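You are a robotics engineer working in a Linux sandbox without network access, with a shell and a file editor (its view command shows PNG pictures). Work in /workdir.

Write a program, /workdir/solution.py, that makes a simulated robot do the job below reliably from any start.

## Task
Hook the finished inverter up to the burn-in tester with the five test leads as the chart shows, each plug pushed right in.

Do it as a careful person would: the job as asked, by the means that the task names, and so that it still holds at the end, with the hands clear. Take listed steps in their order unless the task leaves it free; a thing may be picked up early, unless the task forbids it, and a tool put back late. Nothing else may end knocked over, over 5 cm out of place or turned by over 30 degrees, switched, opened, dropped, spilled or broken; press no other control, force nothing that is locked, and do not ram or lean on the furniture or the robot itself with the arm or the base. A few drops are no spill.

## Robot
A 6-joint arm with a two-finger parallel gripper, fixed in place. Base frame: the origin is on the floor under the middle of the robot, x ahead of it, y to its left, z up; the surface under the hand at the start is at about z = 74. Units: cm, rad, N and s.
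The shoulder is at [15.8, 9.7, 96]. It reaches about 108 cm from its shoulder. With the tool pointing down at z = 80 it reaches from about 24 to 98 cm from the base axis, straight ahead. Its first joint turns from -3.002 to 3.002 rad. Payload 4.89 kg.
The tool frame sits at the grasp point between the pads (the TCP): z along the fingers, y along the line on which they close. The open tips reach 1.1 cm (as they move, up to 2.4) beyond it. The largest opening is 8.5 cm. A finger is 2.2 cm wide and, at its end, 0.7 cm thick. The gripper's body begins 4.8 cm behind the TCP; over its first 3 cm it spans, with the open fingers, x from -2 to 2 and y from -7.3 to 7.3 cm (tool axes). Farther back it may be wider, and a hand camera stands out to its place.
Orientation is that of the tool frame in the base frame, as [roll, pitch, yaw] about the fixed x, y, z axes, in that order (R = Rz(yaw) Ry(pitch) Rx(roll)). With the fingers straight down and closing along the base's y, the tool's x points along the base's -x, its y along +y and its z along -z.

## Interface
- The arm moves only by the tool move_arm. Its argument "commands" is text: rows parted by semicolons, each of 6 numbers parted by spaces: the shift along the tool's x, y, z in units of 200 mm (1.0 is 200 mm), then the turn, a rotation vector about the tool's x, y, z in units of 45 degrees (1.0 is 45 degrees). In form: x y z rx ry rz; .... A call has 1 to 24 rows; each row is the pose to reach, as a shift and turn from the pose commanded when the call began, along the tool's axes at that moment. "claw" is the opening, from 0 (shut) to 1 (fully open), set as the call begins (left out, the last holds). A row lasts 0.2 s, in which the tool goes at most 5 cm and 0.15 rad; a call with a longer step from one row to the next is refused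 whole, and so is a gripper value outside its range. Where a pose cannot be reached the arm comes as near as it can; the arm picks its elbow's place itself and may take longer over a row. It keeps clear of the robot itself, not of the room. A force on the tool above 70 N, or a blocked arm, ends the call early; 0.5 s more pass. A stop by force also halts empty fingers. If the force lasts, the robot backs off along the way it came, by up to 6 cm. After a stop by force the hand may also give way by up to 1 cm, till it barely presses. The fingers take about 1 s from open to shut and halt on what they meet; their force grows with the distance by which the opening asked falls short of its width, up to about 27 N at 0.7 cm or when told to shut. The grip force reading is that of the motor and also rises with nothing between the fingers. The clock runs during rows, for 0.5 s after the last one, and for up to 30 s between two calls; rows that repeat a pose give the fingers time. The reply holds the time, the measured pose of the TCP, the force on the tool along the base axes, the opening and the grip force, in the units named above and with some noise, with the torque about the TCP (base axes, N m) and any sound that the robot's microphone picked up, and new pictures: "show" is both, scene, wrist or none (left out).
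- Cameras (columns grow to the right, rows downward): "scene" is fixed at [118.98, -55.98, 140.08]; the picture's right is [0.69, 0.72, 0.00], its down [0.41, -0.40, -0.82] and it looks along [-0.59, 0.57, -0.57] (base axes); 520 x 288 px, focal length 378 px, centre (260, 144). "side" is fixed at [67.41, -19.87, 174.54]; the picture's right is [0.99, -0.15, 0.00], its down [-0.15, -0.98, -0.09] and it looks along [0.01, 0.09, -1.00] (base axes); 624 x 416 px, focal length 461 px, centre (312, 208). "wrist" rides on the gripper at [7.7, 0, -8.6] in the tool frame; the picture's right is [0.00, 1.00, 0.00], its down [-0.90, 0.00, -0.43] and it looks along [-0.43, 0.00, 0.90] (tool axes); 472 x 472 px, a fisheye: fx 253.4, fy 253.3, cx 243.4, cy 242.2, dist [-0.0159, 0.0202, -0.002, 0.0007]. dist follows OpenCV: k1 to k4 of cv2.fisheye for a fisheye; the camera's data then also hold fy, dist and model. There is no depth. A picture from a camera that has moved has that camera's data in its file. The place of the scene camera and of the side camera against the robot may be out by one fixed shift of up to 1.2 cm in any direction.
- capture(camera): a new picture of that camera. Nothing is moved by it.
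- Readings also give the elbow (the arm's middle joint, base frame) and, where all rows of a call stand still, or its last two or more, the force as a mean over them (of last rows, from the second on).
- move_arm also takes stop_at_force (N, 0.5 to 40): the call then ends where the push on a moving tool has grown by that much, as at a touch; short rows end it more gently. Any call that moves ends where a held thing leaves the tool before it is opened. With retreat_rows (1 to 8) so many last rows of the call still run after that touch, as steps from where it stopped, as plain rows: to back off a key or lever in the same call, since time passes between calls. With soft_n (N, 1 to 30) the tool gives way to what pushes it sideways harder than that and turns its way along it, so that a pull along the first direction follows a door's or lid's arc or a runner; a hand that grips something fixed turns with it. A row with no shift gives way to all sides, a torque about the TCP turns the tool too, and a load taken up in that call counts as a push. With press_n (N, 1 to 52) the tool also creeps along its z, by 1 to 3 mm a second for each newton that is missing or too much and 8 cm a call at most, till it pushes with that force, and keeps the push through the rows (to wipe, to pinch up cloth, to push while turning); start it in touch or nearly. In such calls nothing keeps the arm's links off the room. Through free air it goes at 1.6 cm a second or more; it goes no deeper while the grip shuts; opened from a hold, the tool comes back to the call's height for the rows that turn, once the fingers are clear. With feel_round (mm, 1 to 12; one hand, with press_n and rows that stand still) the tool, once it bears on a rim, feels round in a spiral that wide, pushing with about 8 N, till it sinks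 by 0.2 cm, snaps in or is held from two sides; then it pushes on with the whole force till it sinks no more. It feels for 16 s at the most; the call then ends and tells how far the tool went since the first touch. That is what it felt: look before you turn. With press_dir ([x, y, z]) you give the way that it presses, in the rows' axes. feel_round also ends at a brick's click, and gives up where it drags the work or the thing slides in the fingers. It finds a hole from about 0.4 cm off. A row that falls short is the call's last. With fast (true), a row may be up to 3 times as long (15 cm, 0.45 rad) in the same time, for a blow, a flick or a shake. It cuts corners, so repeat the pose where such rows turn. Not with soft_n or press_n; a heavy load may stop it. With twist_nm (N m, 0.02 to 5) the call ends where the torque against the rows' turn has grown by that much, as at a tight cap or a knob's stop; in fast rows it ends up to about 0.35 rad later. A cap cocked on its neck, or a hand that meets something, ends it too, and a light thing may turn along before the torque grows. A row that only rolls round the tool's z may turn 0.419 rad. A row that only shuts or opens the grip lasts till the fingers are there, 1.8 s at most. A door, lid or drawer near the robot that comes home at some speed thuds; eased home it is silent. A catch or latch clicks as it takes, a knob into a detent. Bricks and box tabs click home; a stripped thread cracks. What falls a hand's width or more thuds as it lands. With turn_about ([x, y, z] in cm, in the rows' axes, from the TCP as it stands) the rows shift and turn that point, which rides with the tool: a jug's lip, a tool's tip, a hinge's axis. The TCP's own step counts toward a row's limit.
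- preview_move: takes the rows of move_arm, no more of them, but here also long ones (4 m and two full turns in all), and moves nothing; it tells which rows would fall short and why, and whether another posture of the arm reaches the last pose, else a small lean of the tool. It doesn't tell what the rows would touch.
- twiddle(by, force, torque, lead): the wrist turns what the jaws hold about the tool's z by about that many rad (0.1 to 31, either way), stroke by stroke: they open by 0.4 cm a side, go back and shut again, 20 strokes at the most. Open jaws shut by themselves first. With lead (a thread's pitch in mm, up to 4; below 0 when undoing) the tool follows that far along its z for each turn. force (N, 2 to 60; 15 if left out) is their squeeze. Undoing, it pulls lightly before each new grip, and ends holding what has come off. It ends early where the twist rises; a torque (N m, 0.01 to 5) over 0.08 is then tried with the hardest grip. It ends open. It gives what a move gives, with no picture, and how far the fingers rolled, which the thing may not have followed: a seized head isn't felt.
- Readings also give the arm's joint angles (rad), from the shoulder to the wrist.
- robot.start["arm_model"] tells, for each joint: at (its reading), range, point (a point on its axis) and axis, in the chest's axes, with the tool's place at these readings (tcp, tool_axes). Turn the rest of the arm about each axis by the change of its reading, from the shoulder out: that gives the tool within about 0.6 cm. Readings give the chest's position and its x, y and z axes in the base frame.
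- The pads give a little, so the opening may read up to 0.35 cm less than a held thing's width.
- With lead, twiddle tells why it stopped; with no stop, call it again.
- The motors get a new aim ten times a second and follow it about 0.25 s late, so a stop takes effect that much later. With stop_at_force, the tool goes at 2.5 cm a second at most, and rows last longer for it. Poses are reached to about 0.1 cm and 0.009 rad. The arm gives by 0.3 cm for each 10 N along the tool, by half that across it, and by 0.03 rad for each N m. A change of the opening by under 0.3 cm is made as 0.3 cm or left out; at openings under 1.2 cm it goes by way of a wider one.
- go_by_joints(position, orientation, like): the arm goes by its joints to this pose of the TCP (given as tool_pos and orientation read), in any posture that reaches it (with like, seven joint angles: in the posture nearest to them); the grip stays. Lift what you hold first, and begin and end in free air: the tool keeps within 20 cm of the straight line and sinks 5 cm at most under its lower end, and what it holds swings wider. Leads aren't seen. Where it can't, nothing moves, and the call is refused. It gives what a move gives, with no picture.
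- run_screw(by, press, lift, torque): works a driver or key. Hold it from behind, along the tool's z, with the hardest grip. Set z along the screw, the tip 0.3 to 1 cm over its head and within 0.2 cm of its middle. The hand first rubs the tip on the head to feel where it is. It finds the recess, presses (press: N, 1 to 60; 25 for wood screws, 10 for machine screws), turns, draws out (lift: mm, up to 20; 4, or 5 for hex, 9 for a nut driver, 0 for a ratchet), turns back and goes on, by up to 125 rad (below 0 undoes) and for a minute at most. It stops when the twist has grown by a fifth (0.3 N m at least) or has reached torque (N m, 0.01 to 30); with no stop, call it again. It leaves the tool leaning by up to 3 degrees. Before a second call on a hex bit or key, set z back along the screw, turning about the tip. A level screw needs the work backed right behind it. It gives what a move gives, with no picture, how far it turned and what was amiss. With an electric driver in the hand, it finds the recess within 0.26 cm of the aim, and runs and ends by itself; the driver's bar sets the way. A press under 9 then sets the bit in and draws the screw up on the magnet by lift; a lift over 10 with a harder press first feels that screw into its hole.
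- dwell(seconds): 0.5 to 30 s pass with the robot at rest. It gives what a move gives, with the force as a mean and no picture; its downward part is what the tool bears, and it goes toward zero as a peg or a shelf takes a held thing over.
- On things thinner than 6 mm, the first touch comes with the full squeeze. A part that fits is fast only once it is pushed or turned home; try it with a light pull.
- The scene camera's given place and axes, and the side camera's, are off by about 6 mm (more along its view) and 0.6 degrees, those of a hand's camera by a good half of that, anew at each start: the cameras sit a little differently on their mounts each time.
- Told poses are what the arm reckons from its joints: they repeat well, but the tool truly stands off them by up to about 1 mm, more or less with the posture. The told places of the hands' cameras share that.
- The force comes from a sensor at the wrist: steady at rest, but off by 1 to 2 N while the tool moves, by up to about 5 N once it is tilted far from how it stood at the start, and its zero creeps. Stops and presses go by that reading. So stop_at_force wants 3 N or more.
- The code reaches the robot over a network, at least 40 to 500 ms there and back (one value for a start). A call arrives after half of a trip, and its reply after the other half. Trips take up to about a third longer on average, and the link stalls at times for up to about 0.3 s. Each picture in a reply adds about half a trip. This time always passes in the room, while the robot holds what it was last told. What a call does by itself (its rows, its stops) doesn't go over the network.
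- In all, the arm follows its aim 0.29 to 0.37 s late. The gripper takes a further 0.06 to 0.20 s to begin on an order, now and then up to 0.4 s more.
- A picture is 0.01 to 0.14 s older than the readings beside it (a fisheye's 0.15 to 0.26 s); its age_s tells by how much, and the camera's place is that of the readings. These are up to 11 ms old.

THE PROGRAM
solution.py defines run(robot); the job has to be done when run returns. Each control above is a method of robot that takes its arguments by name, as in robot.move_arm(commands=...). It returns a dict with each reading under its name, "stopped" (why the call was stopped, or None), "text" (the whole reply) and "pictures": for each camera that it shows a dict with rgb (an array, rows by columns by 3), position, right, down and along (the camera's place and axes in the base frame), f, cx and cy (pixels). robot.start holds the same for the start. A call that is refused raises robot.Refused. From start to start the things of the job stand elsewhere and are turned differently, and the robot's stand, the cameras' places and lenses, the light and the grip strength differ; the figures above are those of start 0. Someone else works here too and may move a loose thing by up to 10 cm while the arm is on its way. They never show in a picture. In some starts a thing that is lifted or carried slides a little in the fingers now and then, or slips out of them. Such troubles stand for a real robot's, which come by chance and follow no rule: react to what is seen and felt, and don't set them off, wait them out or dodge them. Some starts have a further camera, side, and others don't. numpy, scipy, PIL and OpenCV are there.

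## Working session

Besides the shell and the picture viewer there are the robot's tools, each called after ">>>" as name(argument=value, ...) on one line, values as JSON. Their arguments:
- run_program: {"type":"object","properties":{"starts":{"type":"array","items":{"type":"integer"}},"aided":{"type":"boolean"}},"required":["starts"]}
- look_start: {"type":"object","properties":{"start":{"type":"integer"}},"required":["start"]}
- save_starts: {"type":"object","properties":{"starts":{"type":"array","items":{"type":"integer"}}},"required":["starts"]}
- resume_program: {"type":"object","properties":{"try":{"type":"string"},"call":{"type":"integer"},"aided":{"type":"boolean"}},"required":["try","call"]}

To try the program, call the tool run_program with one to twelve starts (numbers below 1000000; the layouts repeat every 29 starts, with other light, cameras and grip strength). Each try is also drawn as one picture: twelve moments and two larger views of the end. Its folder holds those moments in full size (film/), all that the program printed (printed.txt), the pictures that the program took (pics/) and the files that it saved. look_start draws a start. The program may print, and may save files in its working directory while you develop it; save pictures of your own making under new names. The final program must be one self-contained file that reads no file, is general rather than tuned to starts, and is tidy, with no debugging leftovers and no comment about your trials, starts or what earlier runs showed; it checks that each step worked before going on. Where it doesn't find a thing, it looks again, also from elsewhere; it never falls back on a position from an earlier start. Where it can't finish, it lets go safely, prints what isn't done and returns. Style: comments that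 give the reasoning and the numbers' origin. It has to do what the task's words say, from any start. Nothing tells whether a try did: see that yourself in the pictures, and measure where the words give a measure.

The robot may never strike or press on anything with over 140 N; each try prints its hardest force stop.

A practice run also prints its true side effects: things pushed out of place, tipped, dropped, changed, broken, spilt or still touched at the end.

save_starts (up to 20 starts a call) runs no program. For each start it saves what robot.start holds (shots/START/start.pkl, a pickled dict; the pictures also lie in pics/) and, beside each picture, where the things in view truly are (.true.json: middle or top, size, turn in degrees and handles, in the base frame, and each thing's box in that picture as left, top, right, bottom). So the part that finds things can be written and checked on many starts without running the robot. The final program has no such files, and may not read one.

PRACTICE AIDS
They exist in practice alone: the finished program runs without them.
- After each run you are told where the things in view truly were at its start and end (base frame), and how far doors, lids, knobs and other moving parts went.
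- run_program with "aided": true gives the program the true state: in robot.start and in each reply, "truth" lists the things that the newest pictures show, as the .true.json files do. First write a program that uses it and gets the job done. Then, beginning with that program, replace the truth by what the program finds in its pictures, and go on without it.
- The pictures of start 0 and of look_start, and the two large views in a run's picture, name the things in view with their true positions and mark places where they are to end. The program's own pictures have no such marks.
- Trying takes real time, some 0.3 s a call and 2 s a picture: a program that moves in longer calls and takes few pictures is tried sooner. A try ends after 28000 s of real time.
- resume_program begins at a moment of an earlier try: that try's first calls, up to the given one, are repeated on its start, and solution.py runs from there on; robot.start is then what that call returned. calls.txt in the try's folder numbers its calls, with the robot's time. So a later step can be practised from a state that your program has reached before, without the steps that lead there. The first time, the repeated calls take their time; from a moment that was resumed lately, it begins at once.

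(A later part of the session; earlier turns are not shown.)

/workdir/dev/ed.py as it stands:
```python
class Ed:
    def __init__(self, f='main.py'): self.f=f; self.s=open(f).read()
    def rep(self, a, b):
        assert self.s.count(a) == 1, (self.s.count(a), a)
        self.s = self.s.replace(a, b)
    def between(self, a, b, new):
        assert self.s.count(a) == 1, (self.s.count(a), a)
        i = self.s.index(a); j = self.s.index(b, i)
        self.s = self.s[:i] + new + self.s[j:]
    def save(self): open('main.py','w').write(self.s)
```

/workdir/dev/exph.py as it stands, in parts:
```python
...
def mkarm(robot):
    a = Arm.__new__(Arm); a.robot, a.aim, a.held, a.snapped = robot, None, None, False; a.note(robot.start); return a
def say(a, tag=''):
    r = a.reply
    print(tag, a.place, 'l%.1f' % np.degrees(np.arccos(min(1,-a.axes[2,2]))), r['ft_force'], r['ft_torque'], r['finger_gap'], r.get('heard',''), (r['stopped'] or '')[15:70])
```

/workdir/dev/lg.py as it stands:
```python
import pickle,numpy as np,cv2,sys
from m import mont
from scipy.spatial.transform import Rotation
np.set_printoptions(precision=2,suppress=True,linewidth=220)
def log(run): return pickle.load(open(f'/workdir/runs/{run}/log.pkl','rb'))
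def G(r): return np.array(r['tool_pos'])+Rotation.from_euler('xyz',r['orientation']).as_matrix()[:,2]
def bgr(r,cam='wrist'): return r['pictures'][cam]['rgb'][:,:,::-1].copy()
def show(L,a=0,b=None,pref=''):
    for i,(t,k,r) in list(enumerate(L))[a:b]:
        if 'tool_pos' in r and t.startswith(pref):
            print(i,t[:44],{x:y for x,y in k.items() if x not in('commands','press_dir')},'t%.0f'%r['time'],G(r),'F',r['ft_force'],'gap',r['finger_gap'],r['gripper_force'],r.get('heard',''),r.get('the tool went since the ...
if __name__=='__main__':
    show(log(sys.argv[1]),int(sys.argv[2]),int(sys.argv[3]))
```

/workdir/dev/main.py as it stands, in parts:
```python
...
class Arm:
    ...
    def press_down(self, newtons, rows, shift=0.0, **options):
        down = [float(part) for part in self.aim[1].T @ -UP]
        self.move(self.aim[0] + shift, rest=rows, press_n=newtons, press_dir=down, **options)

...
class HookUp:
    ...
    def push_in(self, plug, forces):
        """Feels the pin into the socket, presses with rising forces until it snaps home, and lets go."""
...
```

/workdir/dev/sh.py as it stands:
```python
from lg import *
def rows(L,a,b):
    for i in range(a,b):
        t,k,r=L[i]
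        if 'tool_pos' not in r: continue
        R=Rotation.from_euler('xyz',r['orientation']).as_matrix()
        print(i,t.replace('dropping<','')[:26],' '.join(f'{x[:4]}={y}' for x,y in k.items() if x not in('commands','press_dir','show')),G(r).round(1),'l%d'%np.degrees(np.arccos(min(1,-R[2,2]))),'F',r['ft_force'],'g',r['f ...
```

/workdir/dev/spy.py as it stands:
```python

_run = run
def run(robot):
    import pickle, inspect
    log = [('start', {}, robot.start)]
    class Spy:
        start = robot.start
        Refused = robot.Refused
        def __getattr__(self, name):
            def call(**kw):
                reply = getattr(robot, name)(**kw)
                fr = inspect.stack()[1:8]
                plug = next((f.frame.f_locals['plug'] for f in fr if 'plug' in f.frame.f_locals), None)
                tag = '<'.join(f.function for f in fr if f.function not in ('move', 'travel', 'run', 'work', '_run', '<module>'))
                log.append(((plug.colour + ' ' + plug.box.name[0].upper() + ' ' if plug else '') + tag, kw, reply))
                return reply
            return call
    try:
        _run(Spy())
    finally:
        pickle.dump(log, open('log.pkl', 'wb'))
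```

```bash
cd /workdir/dev; python -c "
from sh import *
L=log('032_start308')
idx=[i for i,(t,k,r) in enumerate(L) if t.startswith('red T')]
rows(L,idx[0],idx[-1]+1)
" | cut -c1-170 | grep -v look_at; python -c "
from sh import *
L=log('032_start211')
idx=[i for i,(t,k,r) in enumerate(L) if t.startswith('brown T')]
rows(L,idx[0],idx[-1]+1)
" | cut -c1-170 | grep -v look_at
```

```text
123 red T rise_to<sight_in_rac  [56.9 13.7 87.5] l0 F [0.0, -0.4, 0.1] g 2.96 0.1  
124 red T look<sight_in_rack<c claw=0.35 [96.4 -4.7 87.4] l19 F [-0.1, 0.5, -0.3] g 2.96 0.0  
125 red T draw_out<connect<con claw=0.35 [94.4 -4.7 82.4] l19 F [0.1, 0.6, 0.2] g 2.96 0.1  
126 red T lower_to<draw_out<co stop=4 [94.4 -4.7 78.1] l19 F [0.2, 0.2, 0.0] g 2.96 0.1  
127 red T lower_to<draw_out<co  [94.5 -4.6 78.2] l19 F [-0.3, -0.1, -0.2] g 2.96 0.2  
128 red T shut_on<draw_out<con claw=0 [94.5 -4.7 78.2] l19 F [0.1, -0.8, 0.4] g 1.25 27.5  
129 red T draw_out<connect<con  [94.4 -4.7 80.5] l19 F [0.1, 0.7, -0.7] g 1.25 27.7  
130 red T draw_out<connect<con  [89.4  6.3 87.5] l19 F [0.3, 0.0, -0.9] g 1.29 26.4  
131 red T look<hover<push_in<c  [79.6 19.9 87.5] l19 F [-0.3, -0.5, -1.0] g 1.29 27.1  
132 red T push_in<connect<conn stop=5 [79.6 19.9 83.4] l19 F [0.5, 0.1, 0.2] g 1.29 27.2  2: the force on the tool 
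133 red T press_down<push_in<c pres=14 feel=4 [79.3 19.6 81.5] l20 F [-1.0, 0.0, 2.8] g 1.29 27.1  10: it sank and bears aga
134 red T press_down<press_hom pres=30 [79.3 19.6 80.9] l20 F [-7.7, 1.0, 31.0] g 1.29 26.4  
135 red T press_down<press_hom pres=40 [79.3 19.6 80.9] l20 F [-8.7, 0.8, 40.6] g 1.29 26.8  
136 red T push_in<connect<conn claw=0.35 [79.3 19.6 80.9] l20 F [0.3, 0.8, 0.3] g 2.92 0.0  
137 red T rise_to<push_in<conn  [79.3 19.7 85.5] l20 F [-0.5, 0.6, -1.2] g 2.96 0.0  
138 red T press_on_top<connect claw=0 [79.5 19.9 87.6] l0 F [0.3, -0.2, -0.5] g 0.0 19.2  
139 red T press_on_top<connect stop=4 [79.5 19.8 83.2] l0 F [-0.3, 0.3, -0.3] g 0.0 19.2  
140 red T rise_to<press_on_top  [79.5 19.8 87.5] l0 F [-0.2, 0.3, -0.3] g 0.0 19.5  
141 red T let_go<connect_lead claw=0.35 [79.5 19.8 87.5] l0 F [0.0, 0.1, -0.5] g 3.0 0.0  
142 red T let_go<connect_lead  [79.5 19.8 87.5] l0 F [-0.3, -0.1, -0.7] g 3.0 0.1  
143 red T rise_to<views_round< claw=0.35 [79.5 19.8 87.5] l0 F [-0.1, 0.0, -0.4] g 3.0 0.1  
150 red T rise_to<views_round< claw=0.35 [90.   7.7 94.3] l24 F [-0.1, 0.3, -0.1] g 3.0 0.1  
155 red T rise_to<views_round< claw=0.35 [78.1 16.8 87.5] l17 F [-0.2, 0.1, -0.7] g 3.0 0.1  
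160 red T pick_up<connect<conn claw=0.35 [77.6 18.  87.5] l26 F [-0.6, 0.4, 0.2] g 3.0 0.1  
161 red T lower_to<pick_up<con stop=4 [77.6 17.9 80.9] l26 F [-0.5, 1.2, -0.4] g 3.0 0.4  2: the force on the tool 
162 red T lower_to<pick_up<con  [77.6 17.9 81. ] l26 F [-0.7, 1.0, -0.9] g 3.0 0.1  
163 red T shut_on<pick_up<conn claw=0 [77.6 17.9 81. ] l26 F [-0.5, 1.0, -0.7] g 1.29 26.5  
164 red T pick_up<connect<conn  [77.4 17.8 87.5] l26 F [-0.6, 0.5, -1.3] g 1.29 26.6  
165 red T look<hover<push_in<c  [79.9 18.9 88.4] l63 F [-4.0, 0.0, -2.0] g 1.29 27.0  
166 red T push_in<connect<conn stop=5 [79.9 19.  83.2] l63 F [-3.7, 0.5, -0.4] g 1.29 26.5  2: the force on the tool 
167 red T press_down<push_in<c pres=14 feel=4 [80.  18.9 82.1] l65 F [-3.5, -0.4, -0.8] g 1.25 27.1  10: it sank and bears aga
168 red T push_in<connect<conn claw=0.35 [80.  18.9 82.1] l65 F [-4.5, -0.2, -0.9] g 2.96 0.0  
169 red T rise_to<push_in<conn  [80.  18.9 87.6] l65 F [-3.6, -0.1, -1.1] g 2.96 0.1  
170 red T press_on_top<connect claw=0 [79.4 19.9 87.6] l0 F [0.2, -0.3, -0.7] g 0.0 21.7  
171 red T press_on_top<connect stop=4 [79.4 19.9 84. ] l0 F [0.2, -0.2, 0.5] g 0.0 22.1  1: the force on the tool 
172 red T press_down<press_hom pres=20 [79.5 19.9 83.8] l0 F [-2.5, 0.8, 20.6] g 0.0 17.0 snap 
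173 red T rise_to<press_on_top  [79.4 20.  86.5] l0 F [0.2, -0.2, -0.5] g 0.0 21.8  
82 brown T rise_to<sight_in_r  [61.4 18.5 87.5] l0 F [-0.2, -0.2, -0.7] g 3.04 0.0  
83 brown T look<sight_in_rack claw=0.35 [96.2  5.6 87.4] l19 F [-1.7, 0.5, -0.3] g 3.04 0.0  
84 brown T draw_out<connect<c claw=0.35 [94.4  5.6 82.3] l19 F [-1.4, 0.7, -0.4] g 3.04 0.1  
85 brown T lower_to<draw_out< stop=4 [94.4  5.6 78.1] l19 F [-2.0, 0.4, 1.0] g 3.04 0.5  
86 brown T lower_to<draw_out<  [94.4  5.6 78.1] l19 F [-2.4, 0.1, 0.6] g 3.04 0.4  
87 brown T shut_on<draw_out<c claw=0 [94.5  5.6 78.2] l19 F [-2.1, 0.5, -0.3] g 1.23 37.2  
88 brown T draw_out<connect<c  [94.4  5.6 80.5] l19 F [-1.3, 0.3, -0.3] g 1.28 9.2  
89 brown T draw_out<connect<c  [89.5 11.  87.4] l19 F [-1.6, 0.2, -0.8] g 1.28 37.0  
90 brown T look<hover<push_in  [90.3 18.7 87.4] l19 F [-1.0, -0.4, -0.5] g 1.28 36.6  
91 brown T push_in<connect<co stop=5 [90.3 18.6 83.2] l19 F [-0.8, -0.4, 0.2] g 1.28 37.2  2: the force on the tool 
92 brown T press_down<push_in pres=14 feel=4 [90.3 18.6 83. ] l19 F [-0.6, -2.8, 7.7] g 1.23 36.5  
93 brown T rise_to<push_in<co  [90.2 18.8 87. ] l19 F [-0.7, -0.4, 0.0] g 1.23 36.8  
94 brown T look<hover<push_in  [90.2 18.7 87.5] l19 F [-0.6, -0.3, -0.3] g 1.23 36.8  
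95 brown T push_in<connect<co stop=5 [90.3 18.7 83. ] l19 F [-1.0, -0.1, -0.3] g 1.23 36.6  2: the force on the tool 
96 brown T press_down<push_in pres=14 feel=8 [89.7 18.8 82.9] l19 F [-0.8, -4.7, 8.4] g 1.23 36.7  
97 brown T rise_to<push_in<co  [89.6 19.  87. ] l19 F [-1.1, -0.2, -1.0] g 1.23 36.9  
98 brown T rise_to<lay_aside<  [89.6 19.  87.5] l19 F [-1.1, -0.3, -0.9] g 1.23 36.9  
99 brown T lay_aside<connect_  [89.  23.1 87.5] l25 F [-2.2, 0.0, -0.6] g 1.23 36.9  
100 brown T let_go<connect_lea stop=4 [89.  23.1 82.8] l25 F [-2.4, -0.2, 0.7] g 1.23 36.8  2: the force on the tool 
101 brown T let_go<connect_lea claw=0.35 [89.  23.1 82.8] l25 F [-2.3, -0.1, -0.3] g 3.04 0.1  
102 brown T let_go<connect_lea  [89.  23.1 87.5] l25 F [-1.7, -0.3, -0.7] g 3.04 0.1  
103 brown T rise_to<views_roun claw=0.35 [89.  23.1 87.5] l25 F [-2.0, -0.1, -0.6] g 3.04 0.0  
111 brown T rise_to<views_roun claw=0.35 [90.1 12.1 94.2] l24 F [-2.0, 0.1, -0.5] g 3.04 0.1  
116 brown T pick_up<connect<co claw=0.35 [87.9 23.9 87.5] l25 F [-1.7, 0.7, -1.1] g 3.04 0.0  
117 brown T lower_to<pick_up<c stop=4 [87.9 23.9 80.9] l25 F [-1.4, 0.6, -0.3] g 3.04 0.0  2: the force on the tool 
118 brown T lower_to<pick_up<c  [87.9 24.  81. ] l25 F [-2.1, 0.5, -0.6] g 3.04 0.0  
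119 brown T shut_on<pick_up<co claw=0 [87.9 24.  81. ] l25 F [-1.9, 0.6, -0.5] g 1.23 37.0  
120 brown T pick_up<connect<co  [88.  24.  87.4] l25 F [-2.0, 0.3, -0.6] g 1.23 36.9  
121 brown T look<hover<push_in  [90.4 17.7 88.4] l64 F [-1.1, -0.4, -0.4] g 1.28 36.8  
122 brown T push_in<connect<co stop=5 [90.4 17.6 83.3] l64 F [-0.5, -0.4, 1.4] g 1.23 36.9  2: the force on the tool 
123 brown T press_down<push_in pres=14 feel=4 [90.4 17.5 82.2] l66 F [-0.7, -0.7, 0.6] g 1.23 36.6 snap 10: it sank and bears aga
124 brown T push_in<connect<co claw=0.35 [90.5 17.4 82.2] l66 F [-0.8, -0.6, 0.2] g 2.93 0.2  
125 brown T rise_to<push_in<co  [90.5 17.4 87.5] l66 F [-1.4, -0.4, 0.0] g 2.93 0.0  
```

```bash
cd /workdir/dev; python -c "
from sh import *
L=log('032_start308')
for i,(t,k,r) in enumerate(L):
    if 'limit' in (r.get('stopped') or ''): rows(L,i-4,i+3)
" | cut -c1-170; cat t16.py; python t16.py 032 | tail -30
```

```text
20 green I draw_out<connect<c  [58.3  6.2 87.5] l0 F [-0.7, -0.2, -1.0] g 1.25 27.2  
21 green I look<hover<push_in  [69.6 13.7 87.5] l0 F [-0.3, -1.5, 0.3] g 1.25 26.9  
22 green I push_in<connect<co stop=5 [69.6 13.6 82.9] l0 F [0.0, 0.3, -0.2] g 1.25 27.1  2: the force on the tool 
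23 green I press_down<push_in pres=14 feel=4 [69.6 13.7 81.4] l0 F [0.9, 0.8, -1.1] g 1.25 27.1  10: it sank and bears aga
24 green I press_down<press_h pres=30 [69.6 13.7 80.6] l0 F [-2.2, -1.1, 3.0] g 1.25 26.4 snap 10: the force on the tool
25 green I push_in<connect<co claw=0.35 [69.6 13.7 80.6] l0 F [0.4, -0.3, -0.3] g 2.92 0.0  
26 green I rise_to<push_in<co  [69.6 13.7 87.5] l0 F [-0.1, 0.0, 0.3] g 2.92 0.1  
from sh import *
import glob,os,sys
for p in sorted(glob.glob('/workdir/runs/%s*/log.pkl'%sys.argv[1])):
    run=os.path.basename(os.path.dirname(p)); L=log(run); out=[]
    for i,(t,k,r) in enumerate(L):
        if k.get('feel_round'):
            a,b=G(L[i-1][2]),G(r); n=i; lev='-'
            while L[n][1].get('press_n'):
                if 'snap' in str(L[n][2].get('heard')): lev=L[n][1]['press_n']
                n+=1
            out.append('%s%s %.1f/%.2f/%s'%(t[:3],t.split()[1],a[2],np.hypot(*(b-a)[:2]),lev))
    print(run[-3:],' | '.join(out))
101 greI 82.8/0.08/30 | greT 82.3/0.01/30 | bluI 82.7/0.02/30 | bluT 82.1/0.01/14 | broI 82.8/0.05/30 | broT 82.5/0.09/30 | blaT 82.9/0.12/30 | blaI 82.4/0.08/30 | redT 82.3/0.05/30 | redI 82.4/0.01/30
211 greI 82.4/0.04/30 | greT 82.5/0.02/30 | bluI 82.7/0.02/30 | bluT 82.4/0.03/14 | broI 82.4/0.05/30 | broT 83.2/0.04/- | broT 83.0/0.63/- | broT 83.3/0.11/14 | blaT 82.4/0.04/14 | blaI 82.5/0.05/30 | redT 82.5/0.14/30 | redI 82.4/0.03/30
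213 greI 82.6/0.02/30 | greT 82.6/0.01/30 | bluI 82.5/0.02/14 | bluT 82.5/0.03/30 | broI 82.6/0.03/14 | broT 82.9/0.02/30 | blaT 83.2/0.25/14 | blaI 82.5/0.20/30 | redT 82.6/0.05/30 | redI 82.5/0.02/30
214 greI 82.5/0.05/30 | greT 82.9/0.18/- | bluI 82.4/0.04/14 | bluT 82.5/0.02/14 | broI 82.5/0.03/30 | broT 82.5/0.04/14 | blaT 82.5/0.08/30 | blaI 82.8/0.04/30 | redT 83.9/0.45/- | redI 82.5/0.02/30
215 greI 82.5/0.02/30 | greT 82.5/0.03/14 | bluI 82.5/0.03/30 | bluT 82.5/0.03/30 | broI 82.6/0.10/30 | broT 82.7/0.13/30 | blaT 83.0/0.14/30 | blaI 82.5/0.01/30 | redT 83.1/0.10/30 | redI 83.1/0.17/-
220 greI 82.8/0.09/40 | greT 82.7/0.06/30 | bluI 82.4/0.02/30 | bluT 82.5/0.05/30 | broI 82.3/0.05/14 | broT 82.7/0.10/30 | blaT 82.8/0.06/30 | blaI 82.5/0.10/30 | redT 83.0/0.27/- | redI 82.7/0.02/-
303 greI 82.5/0.02/30 | greT 82.5/0.01/30 | bluI 82.4/0.06/30 | bluT 82.5/0.03/30 | broI 82.6/0.04/30 | broT 82.2/0.05/14 | blaT 82.9/0.12/30 | blaI 82.7/0.09/14 | redT 83.1/0.15/30 | redI 82.5/0.07/30
308 greI 82.9/0.12/30 | greT 82.6/0.07/30 | bluI 82.6/0.03/30 | bluT 82.3/0.02/14 | broI 82.5/0.04/14 | broT 82.2/0.01/30 | blaT 82.9/0.06/30 | blaI 82.3/0.10/30 | redT 83.4/0.41/- | redT 83.2/0.12/- | redI 82.3/0.03/14
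312 greI 82.6/0.01/30 | greT 82.7/0.03/30 | bluI 82.8/0.04/30 | bluT 82.7/0.07/30 | broI 83.1/0.15/14 | broT 82.8/0.11/14 | blaT 82.6/0.03/30 | blaI 83.2/0.26/- | redT 82.9/0.03/30 | redI 83.5/0.14/30
```

```bash
cd /workdir/dev; python - <<'E'
from ed import Ed
e=Ed()
e.rep("self.push_in(plug, [30, 40])","self.push_in(plug, [22, 30, 40])")
e.save()
E
sed -i 's/^NDROPS, NSLIDES, EXTRA = .*/NDROPS, NSLIDES, EXTRA = 4, 3, 12/' force.py; cat main.py force.py spy.py > ../solution.py
```

```text
(no output)
```

>>> run_program(starts=[228,314,315,316,317,318], aided=true)

```text
start 228: the program ran to its end; ended at 902 s after 368 calls; force stops 0; side effects: none; picture: runs/033_start228/film.png
truly, at the start (base frame, cm): red test lead middle [79.0, -9.7, 75.1]; red plug middle [58.5, -9.8, 76.9], turned 0.0 degrees; red plug middle [99.5, -9.8, 76.9], turned 180.0 degrees; black test lead middle [79.0, -7.0, 75.0]; black plug middle [55.9, -7.1, 76.9], turned 0.0 degrees; black plug middle [102.1, -7.1, 76.9], turned 180.0 degrees; brown test lead middle [79.0, -4.3, 75.1]; brown plug middle [58.5, -4.4, 76.9], turned 0.0 degrees; brown plug middle [99.5, -4.4, 76.9], turned 180.0 degrees; blue test lead middle [79.0, -1.6, 75.0]; blue plug middle [55.9, -1.7, 76.9], turned 0.0 degrees; blue plug middle [102.1, -1.7, 76.9], turned 180.0 degrees; green test lead middle [79.0, 1.1, 75.1]; green plug middle [58.5, 1.0, 76.9], turned 0.0 degrees; green plug middle [99.5, 1.0, 76.9], turned 180.0 degrees; finished inverter middle [65.5, 11.6, 76.6], turned 0.0 degrees
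truly, at the end (base frame, cm): red test lead middle [79.0, -9.7, 75.1]; red plug middle [58.5, -9.8, 76.9], turned 0.0 degrees; red plug middle [99.5, -9.8, 76.9], turned 180.0 degrees; black test lead middle [72.7, 7.9, 80.2]; black plug middle [62.1, 8.6, 79.9], turned -43.0 degrees; black plug middle [89.8, 14.8, 79.9], turned -144.0 degrees; brown test lead middle [78.5, 2.0, 78.0]; brown plug middle [66.3, 8.6, 79.9], turned -70.0 degrees; brown plug middle [95.2, 8.6, 79.9], turned -175.0 degrees; blue test lead middle [77.6, -0.4, 76.4]; blue plug middle [70.5, 8.6, 79.9], turned -42.0 degrees; blue plug middle [89.8, 8.6, 79.9], turned -115.0 degrees; green test lead middle [80.5, 0.5, 76.8]; green plug middle [74.7, 8.6, 79.9], turned -32.0 degrees; green plug middle [84.5, 8.6, 79.9], turned -109.0 degrees; finished inverter middle [65.5, 11.6, 76.6], turned 0.0 degrees
FORCED SLIDE 0.5 cm 12 deg
The green lead's plug for the inverter: the pin did not find the hole.
 found [56.8  7.6 79.8] tilt 90 pin -132 sc 0.59 err [ 0.08  0.05 -0.01] z 79.8 tilt 90
The green lead's plug for the inverter: it does not sit in its socket.
 found [65.   3.4 81.1] tilt 11 pin -60 sc 0.22 err [ 0.33 -0.29 -0.04] z 80.3 tilt 2
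 HOME 3
The blue lead's plug for the inverter: FORCED DROP.
 found [55.   2.7 80. ] tilt 90 pin -164 sc 0.57 err [0.03 0.08 0.19] z 79.8 tilt 90
The blue lead's plug for the inverter: the arm was stopped on its way: stopped in row 2: the held thing left the tool; the commanded pose is now the measured one.
 found [55.6  4.7 79.8] tilt 90 pin -157 sc 0.61 err [0.03 0.05 0.03] z 79.8 tilt 90
The blue lead's plug for the inverter: it is held awkwardly and is first laid on its box.
 found [58.4  8.5 79.9] tilt 90 pin -164 sc 0.59 err [0.06 0.03 0.1 ] z 79.8 tilt 90
 HOME 4
FORCED SLIDE 0.5 cm -10 deg
The brown lead's plug for the tester: the pin did not find the hole.
 found [84.2  8.2 79.9] tilt 90 pin -35 sc 0.57 err [0.01 0.1  0.05] z 79.8 tilt 90
 HOME 2
FORCED SLIDE 1.0 cm -17 deg
The black lead's plug for the inverter: it has slid in the fingers.
 found [59.5 10.5 79.8] tilt 90 pin 175 sc 0.50 err [ 0.08 -0.01 -0.02] z 79.8 tilt 90
The black lead's plug for the inverter: it is held awkwardly and is first laid on its box.
 found [54.1  8.5 79.9] tilt 75 pin 165 sc 0.74 err [ 0.03 -0.01 -0.18] z 79.8 tilt 90
The black lead's plug for the inverter: the pin did not find the hole.
 found [53.5  9.  80.3] tilt 75 pin 107 sc 0.54 err [-0.04  0.02  0.03] z 80.0 tilt 74
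 HOME 4
ALL RECOVERED

start 314: the program ran to its end; ended at 1245 s after 641 calls; force stops 1, the hardest at 133 N; side effects: none; picture: runs/033_start314/film.png
truly, at the start (base frame, cm): red test lead middle [74.0, -4.7, 75.1]; red plug middle [53.5, -4.8, 76.9], turned 0.0 degrees; red plug middle [94.5, -4.8, 76.9], turned 180.0 degrees; black test lead middle [74.0, -1.9, 75.0]; black plug middle [50.9, -2.1, 76.9], turned 0.0 degrees; black plug middle [97.1, -2.1, 76.9], turned 180.0 degrees; brown test lead middle [74.0, 0.7, 75.1]; brown plug middle [53.5, 0.6, 76.9], turned 0.0 degrees; brown plug middle [94.5, 0.6, 76.9], turned 180.0 degrees; blue test lead middle [74.0, 3.5, 75.0]; blue plug middle [50.9, 3.3, 76.9], turned 0.0 degrees; blue plug middle [97.1, 3.3, 76.9], turned -180.0 degrees; green test lead middle [74.0, 6.1, 75.1]; green plug middle [53.5, 6.0, 76.9], turned 0.0 degrees; green plug middle [94.5, 6.0, 76.9], turned 180.0 degrees
truly, at the end (base frame, cm): red test lead middle [63.8, 12.7, 78.9]; red plug middle [52.9, 13.6, 79.9], turned -50.0 degrees; red plug middle [66.3, 24.2, 75.4], turned 90.0 degrees; black test lead middle [71.7, 7.6, 77.6]; black plug middle [57.1, 13.6, 79.9], turned -84.0 degrees; black plug middle [84.8, 19.8, 79.9], turned -145.0 degrees; brown test lead middle [75.7, 6.0, 76.9]; brown plug middle [61.3, 13.6, 79.9], turned -68.0 degrees; brown plug middle [90.2, 13.6, 79.9], turned -114.0 degrees; blue test lead middle [71.1, 3.9, 76.9]; blue plug middle [65.5, 13.6, 79.9], turned -78.0 degrees; blue plug middle [84.8, 13.6, 79.9], turned -110.0 degrees; green test lead middle [76.7, 5.8, 76.7]; green plug middle [69.7, 13.6, 79.9], turned -69.0 degrees; green plug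 middle [79.5, 13.6, 80.4], turned -129.0 degrees; finished inverter middle [60.5, 16.6, 76.6], turned 0.0 degrees
The green lead's plug for the tester: FORCED DROP.
 found [90.6 -1.3 77.6] tilt 13 pin -118 sc 0.24 err [-0.37 -0.28  0.38] z 76.5 tilt 8
The green lead's plug for the tester: the fingers could not get hold of it.
 found [90.7 -1.4 77.4] tilt 19 pin -50 sc 0.21 err [-0.19 -0.27  0.29] z 76.4 tilt 17
The green lead's plug for the tester: it is held awkwardly and is first laid on its box.
 found [78.3  8.7 80. ] tilt 90 pin 1 sc 0.54 err [-0.04 -0.07  0.36] z 79.8 tilt 90
The green lead's plug for the tester: it does not sit in its socket.
 found [74.3  3.6 81.3] tilt 14 pin 178 sc 0.20 err [-0.51 -0.08  0.16] z 80.4 tilt 2
 HOME 5
FORCED SLIDE 0.3 cm -9 deg
FORCED SLIDE 1.1 cm 9 deg
The black lead's plug for the inverter: it has slid in the fingers.
 found [55.1  8.1 80.4] tilt 75 pin 10 sc 0.77 err [ 0.03 -0.03  0.29] z 80.0 tilt 75
 HOME 2
FORCED SLIDE 0.6 cm -6 deg
The red lead's plug for the tester: the pin did not find the hole.
 found [61.1 14.3 78. ] tilt 14 pin 62 sc 0.10 err [-0.11  0.24  1.71] z 75.5 tilt 90
The red lead's plug for the tester: the fingers could not get hold of it.
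The red lead's plug for the tester: it was not found.
 found [61.4 14.2 79.2] tilt 158 pin -93 sc 0.14 err [-0.07 -0.38  4.8 ] z 75.4 tilt 90
The red lead's plug for the tester: the fingers could not get hold of it.
 found [61.5 14.5 78. ] tilt 7 pin 135 sc 0.10 err [0.   0.32 1.83] z 75.4 tilt 90
The red lead's plug for the tester: the fingers could not get hold of it.
 found [62.   9.6 79.4] tilt 75 pin -72 sc 0.10 err [ 0.82 -5.53  3.93] z 75.4 tilt 90
The red lead's plug for the tester: the fingers could not get hold of it.
 found [61.3 14.3 78.9] tilt 161 pin -77 sc 0.12 err [-0.01 -0.26  4.44] z 75.4 tilt 90
The red lead's plug for the tester: the fingers could not get hold of it.
The red lead's plug for the tester: it was not found.
GAVE UP

start 315: the program ran to its end; ended at 580 s after 253 calls; force stops 0; side effects: none; picture: runs/033_start315/film.png
truly, at the start (base frame, cm): red test lead middle [79.0, -9.7, 75.1]; red plug middle [58.5, -9.8, 76.9], turned 0.0 degrees; red plug middle [99.5, -9.8, 76.9], turned 180.0 degrees; black test lead middle [79.0, -7.0, 75.0]; black plug middle [55.9, -7.1, 76.9], turned 0.0 degrees; black plug middle [102.1, -7.1, 76.9], turned 180.0 degrees; brown test lead middle [79.0, -4.3, 75.1]; brown plug middle [58.5, -4.4, 76.9], turned 0.0 degrees; brown plug middle [99.5, -4.4, 76.9], turned 180.0 degrees; blue test lead middle [79.0, -1.6, 75.0]; blue plug middle [55.9, -1.7, 76.9], turned 0.0 degrees; blue plug middle [102.1, -1.7, 76.9], turned 180.0 degrees; green test lead middle [79.0, 1.1, 75.1]; green plug middle [58.5, 1.0, 76.9], turned 0.0 degrees; green plug middle [99.5, 1.0, 76.9], turned 180.0 degrees; finished inverter middle [65.5, 11.6, 76.6], turned 0.0 degrees
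truly, at the end (base frame, cm): red test lead middle [74.3, 1.7, 77.7]; red plug middle [58.5, -9.8, 76.9], turned 32.0 degrees; red plug middle [84.5, 14.8, 79.9], turned 146.0 degrees; black test lead middle [74.9, 2.5, 78.0]; black plug middle [62.1, 8.6, 79.9], turned -70.0 degrees; black plug middle [89.8, 14.8, 79.9], turned -147.0 degrees; brown test lead middle [81.0, 0.7, 77.4]; brown plug middle [66.3, 8.6, 79.9], turned -69.0 degrees; brown plug middle [95.2, 8.6, 79.9], turned -103.0 degrees; blue test lead middle [79.1, -1.5, 76.3]; blue plug middle [70.5, 8.5, 80.4], turned -100.0 degrees; blue plug middle [89.8, 8.6, 79.9], turned -102.0 degrees; green test lead middle [77.8, 0.7, 76.9]; green plug middle [74.7, 8.6, 79.9], turned -73.0 degrees; green plug middle [84.5, 8.6, 79.9], turned -158.0 degrees; burn-in tester middle [92.5, 11.6, 76.6], turned 0.0 degrees
The green lead's plug for the tester: FORCED DROP.
 found [91.1 -2.5 76.8] tilt 90 pin -88 sc 0.42 err [ 0.02 -0.04  0.17] z 76.8 tilt 90
The green lead's plug for the tester: it is held awkwardly and is first laid on its box.
 found [77.4  8.5 79.9] tilt 90 pin 7 sc 0.48 err [ 0.01 -0.11  0.27] z 79.8 tilt 90
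 HOME 3
FORCED SLIDE 1.0 cm 9 deg
The blue lead's plug for the inverter: it has slid in the fingers.
 found [58.7  9.5 80.2] tilt 75 pin -19 sc 0.53 err [ 0.1  -0.13  0.16] z 80.0 tilt 75
 HOME 2
FORCED SLIDE 0.2 cm -7 deg
FORCED SLIDE 0.9 cm -7 deg
The red lead's plug for the tester: it has slid in the fingers.
 found [56.6 10.5 81.8] tilt 40 pin 35 sc 0.20 err [ 0.05 -0.09  0.11] z 81.1 tilt 42
 HOME 2
ALL RECOVERED

start 316: the program ran to its end; ended at 604 s after 256 calls; force stops 0; side effects: none; picture: runs/033_start316/film.png
truly, at the start (base frame, cm): red test lead middle [74.0, 0.3, 75.1]; red plug middle [53.5, 0.2, 76.9], turned 0.0 degrees; red plug middle [94.5, 0.2, 76.9], turned 180.0 degrees; black test lead middle [74.0, 3.0, 75.0]; black plug middle [50.9, 2.9, 76.9], turned 0.0 degrees; black plug middle [97.1, 2.9, 76.9], turned 180.0 degrees; brown test lead middle [74.0, 5.7, 75.1]; brown plug middle [53.5, 5.6, 76.9], turned 0.0 degrees; brown plug middle [94.5, 5.6, 76.9], turned 180.0 degrees; blue test lead middle [74.0, 8.4, 75.0]; blue plug middle [50.9, 8.3, 76.9], turned 0.0 degrees; blue plug middle [97.1, 8.3, 76.9], turned 180.0 degrees; green test lead middle [74.0, 11.1, 75.1]; green plug middle [53.5, 11.0, 76.9], turned 0.0 degrees; green plug middle [94.5, 11.0, 76.9], turned 180.0 degrees; door lever middle [13.9, 52.2, 102.1], turned to -0.0 degrees (shut 0.0, open 40.0)
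truly, at the end (base frame, cm): red test lead middle [65.8, 13.6, 78.2]; red plug middle [52.9, 18.6, 79.9], turned -74.0 degrees; red plug middle [79.5, 24.8, 79.9], turned -144.0 degrees; black test lead middle [72.3, 11.8, 78.0]; black plug middle [57.1, 18.6, 79.9], turned -67.0 degrees; black plug middle [84.8, 24.8, 79.9], turned -86.0 degrees; brown test lead middle [77.1, 11.3, 77.6]; brown plug middle [61.3, 18.6, 79.9], turned -12.0 degrees; brown plug middle [90.2, 18.6, 79.9], turned -110.0 degrees; blue test lead middle [73.8, 8.1, 76.5]; blue plug middle [65.5, 18.6, 79.9], turned -72.0 degrees; blue plug middle [84.8, 18.6, 79.9], turned -106.0 degrees; green test lead middle [75.7, 10.3, 76.7]; green plug middle [69.7, 18.6, 79.9], turned -72.0 degrees; green plug middle [79.5, 18.6, 79.9], turned -136.0 degrees; finished inverter middle [60.5, 21.6, 76.6], turned 0.0 degrees
truly, parts that move: door lever turns from 0 (shut) to 40 (open) degrees: -0 at the start, -0 to -0 on the way, -0 at the end
FORCED SLIDE 0.1 cm -16 deg
The green lead's plug for the tester: the pin did not find the hole.
 found [79.3  8.4 79.9] tilt 90 pin -5 sc 0.59 err [-0.01  0.03  0.14] z 79.8 tilt 90
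 HOME 2
The brown lead's plug for the inverter: FORCED DROP.
 found [55.6  2.5 79.9] tilt 90 pin -152 sc 0.34 err [0.1  0.04 0.14] z 79.8 tilt 90
 HOME 2
FORCED SLIDE 1.0 cm -17 deg
The black lead's plug for the tester: the pin did not find the hole.
 found [56.4 12.2 80.2] tilt 75 pin -140 sc 0.37 err [ 0.09 -0.07  0.1 ] z 80.0 tilt 76
 HOME 2
FORCED SLIDE 0.4 cm -8 deg
ALL RECOVERED

start 317: the program ran to its end; ended at 1322 s after 519 calls; force stops 0; side effects: none; picture: runs/033_start317/film.png
truly, at the start (base frame, cm): red test lead middle [79.0, -14.7, 75.1]; red plug middle [58.5, -14.8, 76.9], turned 0.0 degrees; red plug middle [99.5, -14.8, 76.9], turned 180.0 degrees; black test lead middle [79.0, -12.0, 75.0]; black plug middle [55.9, -12.1, 76.9], turned 0.0 degrees; black plug middle [102.1, -12.1, 76.9], turned 180.0 degrees; brown test lead middle [79.0, -9.3, 75.1]; brown plug middle [58.5, -9.4, 76.9], turned 0.0 degrees; brown plug middle [99.5, -9.4, 76.9], turned 180.0 degrees; blue test lead middle [79.0, -6.6, 75.0]; blue plug middle [55.9, -6.7, 76.9], turned 0.0 degrees; blue plug middle [102.1, -6.7, 76.9], turned 180.0 degrees; green test lead middle [79.0, -3.9, 75.1]; green plug middle [58.5, -4.0, 76.9], turned 0.0 degrees; green plug middle [99.5, -4.0, 76.9], turned 180.0 degrees
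truly, at the end (base frame, cm): red test lead middle [66.8, 5.0, 80.1]; red plug middle [57.9, 3.6, 79.9], turned -49.0 degrees; red plug middle [66.8, 8.5, 80.5], turned -43.0 degrees; black test lead middle [73.7, -2.1, 77.8]; black plug middle [62.1, 3.6, 79.9], turned -81.0 degrees; black plug middle [89.8, 9.8, 79.9], turned -148.0 degrees; brown test lead middle [78.3, -2.9, 77.9]; brown plug middle [66.3, 3.6, 79.9], turned -74.0 degrees; brown plug middle [95.2, 3.6, 79.9], turned -168.0 degrees; blue test lead middle [76.2, -5.7, 76.4]; blue plug middle [70.5, 3.6, 79.9], turned -128.0 degrees; blue plug middle [89.8, 3.6, 79.9], turned -110.0 degrees; green test lead middle [76.8, -5.0, 76.5]; green plug middle [74.7, 3.6, 79.9], turned -121.0 degrees; green plug middle [84.5, 3.6, 79.9], turned -100.0 degrees; burn-in tester middle [92.5, 6.6, 76.6], turned 0.0 degrees
FORCED SLIDE 0.1 cm 15 deg
The green lead's plug for the inverter: the pin did not find the hole.
 found [58.2  9.3 80.4] tilt 75 pin -11 sc 0.56 err [-0.02  0.05  0.02] z 80.0 tilt 75
 HOME 2
FORCED SLIDE 1.1 cm -11 deg
The blue lead's plug for the inverter: it has slid in the fingers.
 found [57.9 10.7 80. ] tilt 90 pin 0 sc 0.57 err [-0.11  0.06  0.05] z 79.8 tilt 90
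 HOME 2
The brown lead's plug for the tester: FORCED DROP.
 found [87.6 -2.1 77.3] tilt 10 pin 116 sc 0.25 err [ 0.18 -0.01 -0.1 ] z 76.4 tilt 18
The brown lead's plug for the tester: it is held awkwardly and is first laid on its box.
 found [86.5  6.7 79.9] tilt 90 pin -26 sc 0.56 err [ 0.04  0.04 -0.07] z 79.8 tilt 90
 HOME 3
FORCED SLIDE 0.9 cm -9 deg
The red lead's plug for the tester: the pin did not find the hole.
 found [58.  11.1 80.1] tilt 90 pin 159 sc 0.52 err [-0.05  0.13  0.06] z 79.9 tilt 86
The red lead's plug for the tester: the arm was stopped on its way: stopped in row 19: the held thing left the tool; the commanded pose is now the measured one.
 found [68.8 10.2 76.2] tilt 57 pin 122 sc 0.14 err [-0.08  0.13 -0.15] z 75.7 tilt 66
The red lead's plug for the tester: it is held awkwardly and is first laid on its box.
 found [60.3  9.1 80. ] tilt 90 pin 80 sc 0.33 err [-0.01  0.05  0.03] z 79.8 tilt 90
The red lead's plug for the tester: it is held awkwardly and is first laid on its box.
 found [56.   7.9 80.7] tilt 134 pin 101 sc 0.25 err [-0.02  0.11  0.05] z 81.1 tilt 126
The red lead's plug for the tester: it is held awkwardly and is first laid on its box.
 found [52.9 11.4 80.5] tilt 58 pin -97 sc 0.16 err [-0.23 -1.49 -0.83] z 80.7 tilt 114
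The red lead's plug for the tester: it is held awkwardly and is first laid on its box.
 found [56.8 10.8 80.4] tilt 61 pin -87 sc 0.17 err [ 0.06 -1.62 -0.85] z 80.7 tilt 113
The red lead's plug for the tester: it is held awkwardly and is first laid on its box.
 found [57.5  8.4 80.4] tilt 63 pin -34 sc 0.17 err [ 1.35 -0.79 -0.7 ] z 80.5 tilt 109
The red lead's plug for the tester: it is held awkwardly and is first laid on its box.
 found [58.9  8.6 80.4] tilt 115 pin 156 sc 0.14 err [ 0.02 -0.02  0.16] z 80.5 tilt 106
The red lead's plug for the tester: it is held awkwardly and is first laid on its box.
Not done: red lead's plug for the tester.

start 318: the program ran to its end; ended at 1068 s after 483 calls; force stops 0; side effects: none; picture: runs/033_start318/film.png
truly, at the start (base frame, cm): red test lead middle [74.0, -4.7, 75.1]; red plug middle [53.5, -4.8, 76.9], turned 0.0 degrees; red plug middle [94.5, -4.8, 76.9], turned 180.0 degrees; black test lead middle [74.0, -1.9, 75.0]; black plug middle [50.9, -2.1, 76.9], turned 0.0 degrees; black plug middle [97.1, -2.1, 76.9], turned 180.0 degrees; brown test lead middle [74.0, 0.7, 75.1]; brown plug middle [53.5, 0.6, 76.9], turned 0.0 degrees; brown plug middle [94.5, 0.6, 76.9], turned 180.0 degrees; blue test lead middle [74.0, 3.5, 75.0]; blue plug middle [50.9, 3.3, 76.9], turned 0.0 degrees; blue plug middle [97.1, 3.3, 76.9], turned -180.0 degrees; green test lead middle [74.0, 6.1, 75.1]; green plug middle [53.5, 6.0, 76.9], turned 0.0 degrees; green plug middle [94.5, 6.0, 76.9], turned 180.0 degrees; light switch rocker middle [50.0, 43.4, 119.3], turned to 7.0 degrees (shut -7.0, open 7.0)
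truly, at the end (base frame, cm): red test lead middle [65.7, 10.7, 78.5]; red plug middle [56.7, 19.1, 79.8], turned -95.0 degrees; red plug middle [79.5, 19.8, 79.9], turned -143.0 degrees; black test lead middle [72.8, 8.2, 78.0]; black plug middle [57.1, 13.6, 79.9], turned -61.0 degrees; black plug middle [84.8, 19.8, 79.9], turned -175.0 degrees; brown test lead middle [73.9, 6.9, 78.0]; brown plug middle [61.3, 13.6, 79.9], turned -72.0 degrees; brown plug middle [90.2, 13.6, 79.9], turned -179.0 degrees; blue test lead middle [74.7, 3.4, 76.2]; blue plug middle [65.5, 13.6, 79.9], turned -75.0 degrees; blue plug middle [84.8, 13.6, 79.9], turned -103.0 degrees; green test lead middle [73.6, 5.2, 76.6]; green plug middle [69.7, 13.6, 79.9], turned -77.0 degrees; green plug middle [79.5, 13.6, 79.9], turned -137.0 degrees; finished inverter middle [60.5, 16.6, 76.6], turned 0.0 degrees
truly, parts that move: light switch rocker turns from -7 (shut) to 7 (open) degrees: 7 at the start, 7 to 7 on the way, 7 at the end
FORCED SLIDE 0.5 cm -16 deg
The green lead's plug for the tester: the pin did not find the hole.
 found [79.4  8.7 79.9] tilt 90 pin 1 sc 0.54 err [-0.    0.07  0.1 ] z 79.8 tilt 90
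 HOME 2
The brown lead's plug for the tester: FORCED DROP.
 found [88.9 -5.8 76.8] tilt 90 pin -74 sc 0.35 err [-0.05  0.03  0.04] z 76.8 tilt 90
 HOME 2
FORCED SLIDE 1.1 cm -11 deg
The black lead's plug for the tester: it has slid in the fingers.
 found [55.2 11.3 81.2] tilt 123 pin -170 sc 0.23 err [-1.39 -0.23  1.01] z 80.7 tilt 56
The black lead's plug for the tester: the arm was stopped on its way: stopped in row 1: the held thing left the tool; the commanded pose is now the measured one.
 found [55.4 11.1 81.4] tilt 47 pin 13 sc 0.32 err [-0.01  0.05  0.06] z 80.7 tilt 55
The black lead's plug for the tester: the pin did not find the hole.
 found [58.6  7.5 80.3] tilt 75 pin -30 sc 0.70 err [0.07 0.06 0.06] z 80.0 tilt 75
 HOME 4
FORCED SLIDE 0.9 cm 10 deg
The red lead's plug for the inverter: the pin did not find the hole.
 found [51.8  7.  79.9] tilt 90 pin -141 sc 0.63 err [0.08 0.1  0.09] z 79.8 tilt 90
The red lead's plug for the inverter: the fingers could not get hold of it.
 found [51.2  7.  80. ] tilt 90 pin -136 sc 0.61 err [0.09 0.12 0.18] z 79.8 tilt 90
The red lead's plug for the inverter: it is held awkwardly and is first laid on its box.
 found [54.3  8.9 79.9] tilt 90 pin -178 sc 0.64 err [0.04 0.   0.15] z 79.8 tilt 90
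The red lead's plug for the inverter: it is held awkwardly and is first laid on its box.
 found [52.5  9.1 80. ] tilt 90 pin 179 sc 0.61 err [0.08 0.03 0.2 ] z 79.8 tilt 90
The red lead's plug for the inverter: it is held awkwardly and is first laid on its box.
 found [52.7  9.  79.9] tilt 90 pin 177 sc 0.63 err [0.12 0.04 0.12] z 79.8 tilt 90
The red lead's plug for the inverter: it is held awkwardly and is first laid on its box.
 found [52.7  9.  79.9] tilt 90 pin 177 sc 0.63 err [0.12 0.   0.12] z 79.8 tilt 90
The red lead's plug for the inverter: it is held awkwardly and is first laid on its box.
 found [52.7  9.1 79.9] tilt 90 pin 177 sc 0.62 err [0.01 0.01 0.12] z 79.8 tilt 90
The red lead's plug for the inverter: it is held awkwardly and is first laid on its box.
GAVE UP
```

```bash
cd /workdir/dev; python -c "
from sh import *
L=log('033_start314')
idx=[i for i,(t,k,r) in enumerate(L) if t.startswith('green T') and ('press' in t or 'push_in' in t)]
for i in idx: rows(L,i,i+1)
print()
for i,(t,k,r) in enumerate(L):
    if 'limit' in (r.get('stopped') or ''): rows(L,i-3,i+2)
print()
L=log('033_start315')
idx=[i for i,(t,k,r) in enumerate(L) if t.startswith('blue I') and ('press' in t or 'push_in' in t)]
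for i in idx: rows(L,i,i+1)
" | cut -c1-170 | grep -v look_at
```

```text
124 green T look<hover<push_in  [79.8 12.7 88.6] l63 F [-0.6, 0.6, -1.7] g 1.27 40.7  
125 green T push_in<connect<co stop=5 [79.8 12.8 84.1] l63 F [-0.6, 0.7, -0.3] g 1.27 40.6  2: the force on the tool 
126 green T press_down<push_in pres=14 feel=4 [80.2 12.7 82.6] l65 F [-0.7, 0.4, -1.3] g 1.24 40.7  10: it sank and bears aga
127 green T push_in<connect<co claw=0.35 [80.2 12.7 82.6] l65 F [-0.7, 0.6, -1.1] g 3.04 0.1  
128 green T rise_to<push_in<co  [80.2 12.6 87.7] l65 F [-0.9, 0.2, -1.7] g 3.04 0.0  
129 green T press_on_top<conne claw=0 [79.3 13.6 87.6] l0 F [0.0, 0.4, -0.1] g 0.0 29.7  
130 green T press_on_top<conne stop=4 [79.4 13.6 84.4] l0 F [-0.3, 0.1, 0.9] g 0.0 29.9  1: the force on the tool 
131 green T press_down<press_h pres=20 [79.4 13.5 84.4] l0 F [-4.8, -0.7, 19.8] g 0.0 30.5  
132 green T press_down<press_h pres=30 [79.4 13.5 84.4] l0 F [-7.9, -0.2, 29.7] g 0.0 30.4  
133 green T press_down<press_h pres=40 [79.4 13.5 84.4] l0 F [-11.6, -2.5, 39.8] g 0.0 31.1  
134 green T press_down<press_h pres=48 [79.4 13.5 84.4] l0 F [-13.8, -2.6, 47.5] g 0.0 31.3  
135 green T rise_to<press_on_t  [79.4 13.5 85. ] l0 F [0.1, 0.0, -0.2] g 0.0 29.6  
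150 green T press_on_top<conne claw=0 [79.1 13.5 87.7] l0 F [0.0, -0.3, -0.4] g 0.0 32.5  
151 green T press_on_top<conne stop=4 [79.1 13.6 84.4] l0 F [-0.2, 0.0, 0.8] g 0.0 33.1  1: the force on the tool 
152 green T press_down<press_o pres=8 [79.1 13.6 84.4] l0 F [-2.2, -0.1, 8.1] g 0.0 31.5  
153 green T press_down<press_o pres=8 [79.3 13.6 84.4] l0 F [-5.1, -1.3, 8.6] g 0.0 30.7  
154 green T press_down<press_h pres=20 [79.3 13.6 84.4] l0 F [-8.3, -1.5, 20.6] g 0.0 31.1  
155 green T press_down<press_h pres=30 [79.3 13.6 84.4] l0 F [-11.2, -1.5, 30.2] g 0.0 30.9  
156 green T press_down<press_h pres=40 [79.3 13.6 84.4] l0 F [-14.1, -1.8, 40.0] g 0.0 30.7  
157 green T press_down<press_h pres=48 [79.3 13.6 84.3] l0 F [-16.4, -1.9, 47.7] g 0.0 30.8  
158 green T rise_to<press_on_t  [79.4 13.6 85.1] l0 F [0.0, -0.2, -0.9] g 0.0 33.2  

277 black I press_down<press_h pres=20 [57.2 13.6 84.3] l0 F [-3.8, 2.8, 20.1] g 0.0 30.7  
278 black I press_down<press_h pres=30 [57.2 13.6 84.3] l0 F [-5.9, 3.3, 29.7] g 0.0 31.7  
279 black I press_down<press_h pres=40 [57.2 13.6 84.3] l0 F [-8.3, 3.3, 39.8] g 0.0 31.0  
280 black I press_down<press_h pres=48 [57.2 13.6 83.8] l0 F [-1.1, 0.1, 3.6] g 0.0 30.7 snap 9: the force on the tool 
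281 black I rise_to<press_on_t  [57.2 13.6 87.6] l0 F [-0.2, 0.1, -0.4] g 0.0 30.0  

103 blue I look<hover<push_in<  [70.6  8.4 87.7] l0 F [-0.1, 0.7, -0.5] g 1.26 32.7  
104 blue I push_in<connect<con stop=5 [70.6  8.4 84.2] l0 F [0.1, 0.8, 0.7] g 1.26 32.9  2: the force on the tool 
127 blue I look<hover<push_in<  [71.2  8.2 88.5] l61 F [-2.1, 4.6, -2.5] g 1.26 32.0  
128 blue I push_in<connect<con stop=5 [71.1  8.3 83.3] l61 F [-2.7, 4.1, -1.8] g 1.26 32.8  2: the force on the tool 
129 blue I press_down<push_in< pres=14 feel=4 [71.2  8.2 82.6] l63 F [-2.3, 4.6, -0.6] g 1.26 32.6  10: it sank and bears aga
130 blue I push_in<connect<con claw=0.35 [71.2  8.1 82.6] l63 F [-2.8, 4.4, -1.7] g 2.92 0.1  
131 blue I rise_to<push_in<con  [71.2  8.1 87.6] l63 F [-2.6, 4.6, -2.6] g 2.92 0.0  
132 blue I press_on_top<connec claw=0 [70.6  8.5 87.6] l0 F [-0.2, 0.3, 0.1] g 0.0 23.3  
133 blue I press_on_top<connec stop=4 [70.7  8.5 84.4] l0 F [0.1, 0.9, 1.0] g 0.0 23.8  1: the force on the tool 
134 blue I press_down<press_ho pres=20 [70.7  8.5 84.4] l0 F [-1.8, 2.0, 19.1] g 0.0 23.4  
135 blue I press_down<press_ho pres=30 [70.7  8.5 84.3] l0 F [-7.7, 1.1, 30.3] g 0.0 22.4  
136 blue I press_down<press_ho pres=40 [70.7  8.5 84.3] l0 F [-10.5, 1.5, 41.0] g 0.0 22.3  
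137 blue I press_down<press_ho pres=48 [70.7  8.5 84.3] l0 F [-11.6, 1.8, 47.5] g 0.0 23.1  
138 blue I rise_to<press_on_to  [70.6  8.4 85.3] l0 F [-0.1, 0.2, 0.0] g 0.0 23.5  
```

```bash
cd /workdir/dev; cat exph.py; echo ------; cat exp.py; echo -----; cat rs.py; grep -n "" ../runs/033_start314/calls.txt | sed -n 128,132p | cut -c1-200
```

```text
np.set_printoptions(precision=2,suppress=True,linewidth=200)
def mkarm(robot):
    a = Arm.__new__(Arm); a.robot, a.aim, a.held, a.snapped = robot, None, None, False; a.note(robot.start); return a
def say(a, tag=''):
    r = a.reply
    print(tag, a.place, 'l%.1f' % np.degrees(np.arccos(min(1,-a.axes[2,2]))), r['ft_force'], r['ft_torque'], r['finger_gap'], r.get('heard',''), (r['stopped'] or '')[15:70])
------
def run(robot):
    a = mkarm(robot); say(a,'start')
    R0 = a.axes.copy(); mouth = np.array([69.7,13.6,83.0])
    for ax in (0,1):
      out=[]
      for d in (0.7,-0.7,0.5,-0.5,0.4,-0.4,0.3,-0.3,0.2,-0.2,0.1,-0.1):
        p = mouth + d*R0[:,ax]
        a.move(p + 0.5*UP, R0, rest=1); q=a.place.copy(); t=a.reply['time']
        a.move(p - 1.0*UP, R0, stop_at_force=4); z = a.place[2]-83
        a.press_down(8, 4); z2 = a.place[2]-83
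        print(ax, '%.2f'%((q-mouth)@R0[:,ax]), 'touch %.2f pressed %.2f moved %.2f' % (z, z2, (a.place-q)@R0[:,ax]), R0.T @ a.reply['ft_force'], R0.T @ a.reply['ft_torque'], a.reply.get('heard',''))
        if a.snapped: return
        a.move([*a.place[:2], 83.5], R0)
-----
from lg import *
import main
from main import *
def job_of(run):
    from rep import replay
    j,L=replay(run); j.survey(np.zeros(3)); return j,L
def scans(L):
    out=[]; i=0
    while i<len(L):
        if 'look<look_at<views_round<scan' in L[i][0]:
            out.append(i); i+=6
        else: i+=1
    return out
def views(j,L,a,n): return [View(L[i][2]['pictures']['wrist'],j.mount).without_gripper() for i in range(a,a+n)]
128:128 253.0 s move_arm
129:129 256.7 s move_arm
130:130 259.0 s move_arm
131:131 261.7 s move_arm
132:132 264.4 s move_arm
```

```bash
cd /workdir/dev; cat > exp.py <<'E'
def run(robot):
    a = mkarm(robot); say(a,'start')
    for n in (12, 20, 30, 40, 48):
        if a.snapped: break
        try:
            a.press_down(n, 9, soft_n=1); say(a, n)
        except robot.Refused as r:
            print('refused', r); break
E
cat main.py exph.py exp.py > ../solution.py
```

```text
(no output)
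```

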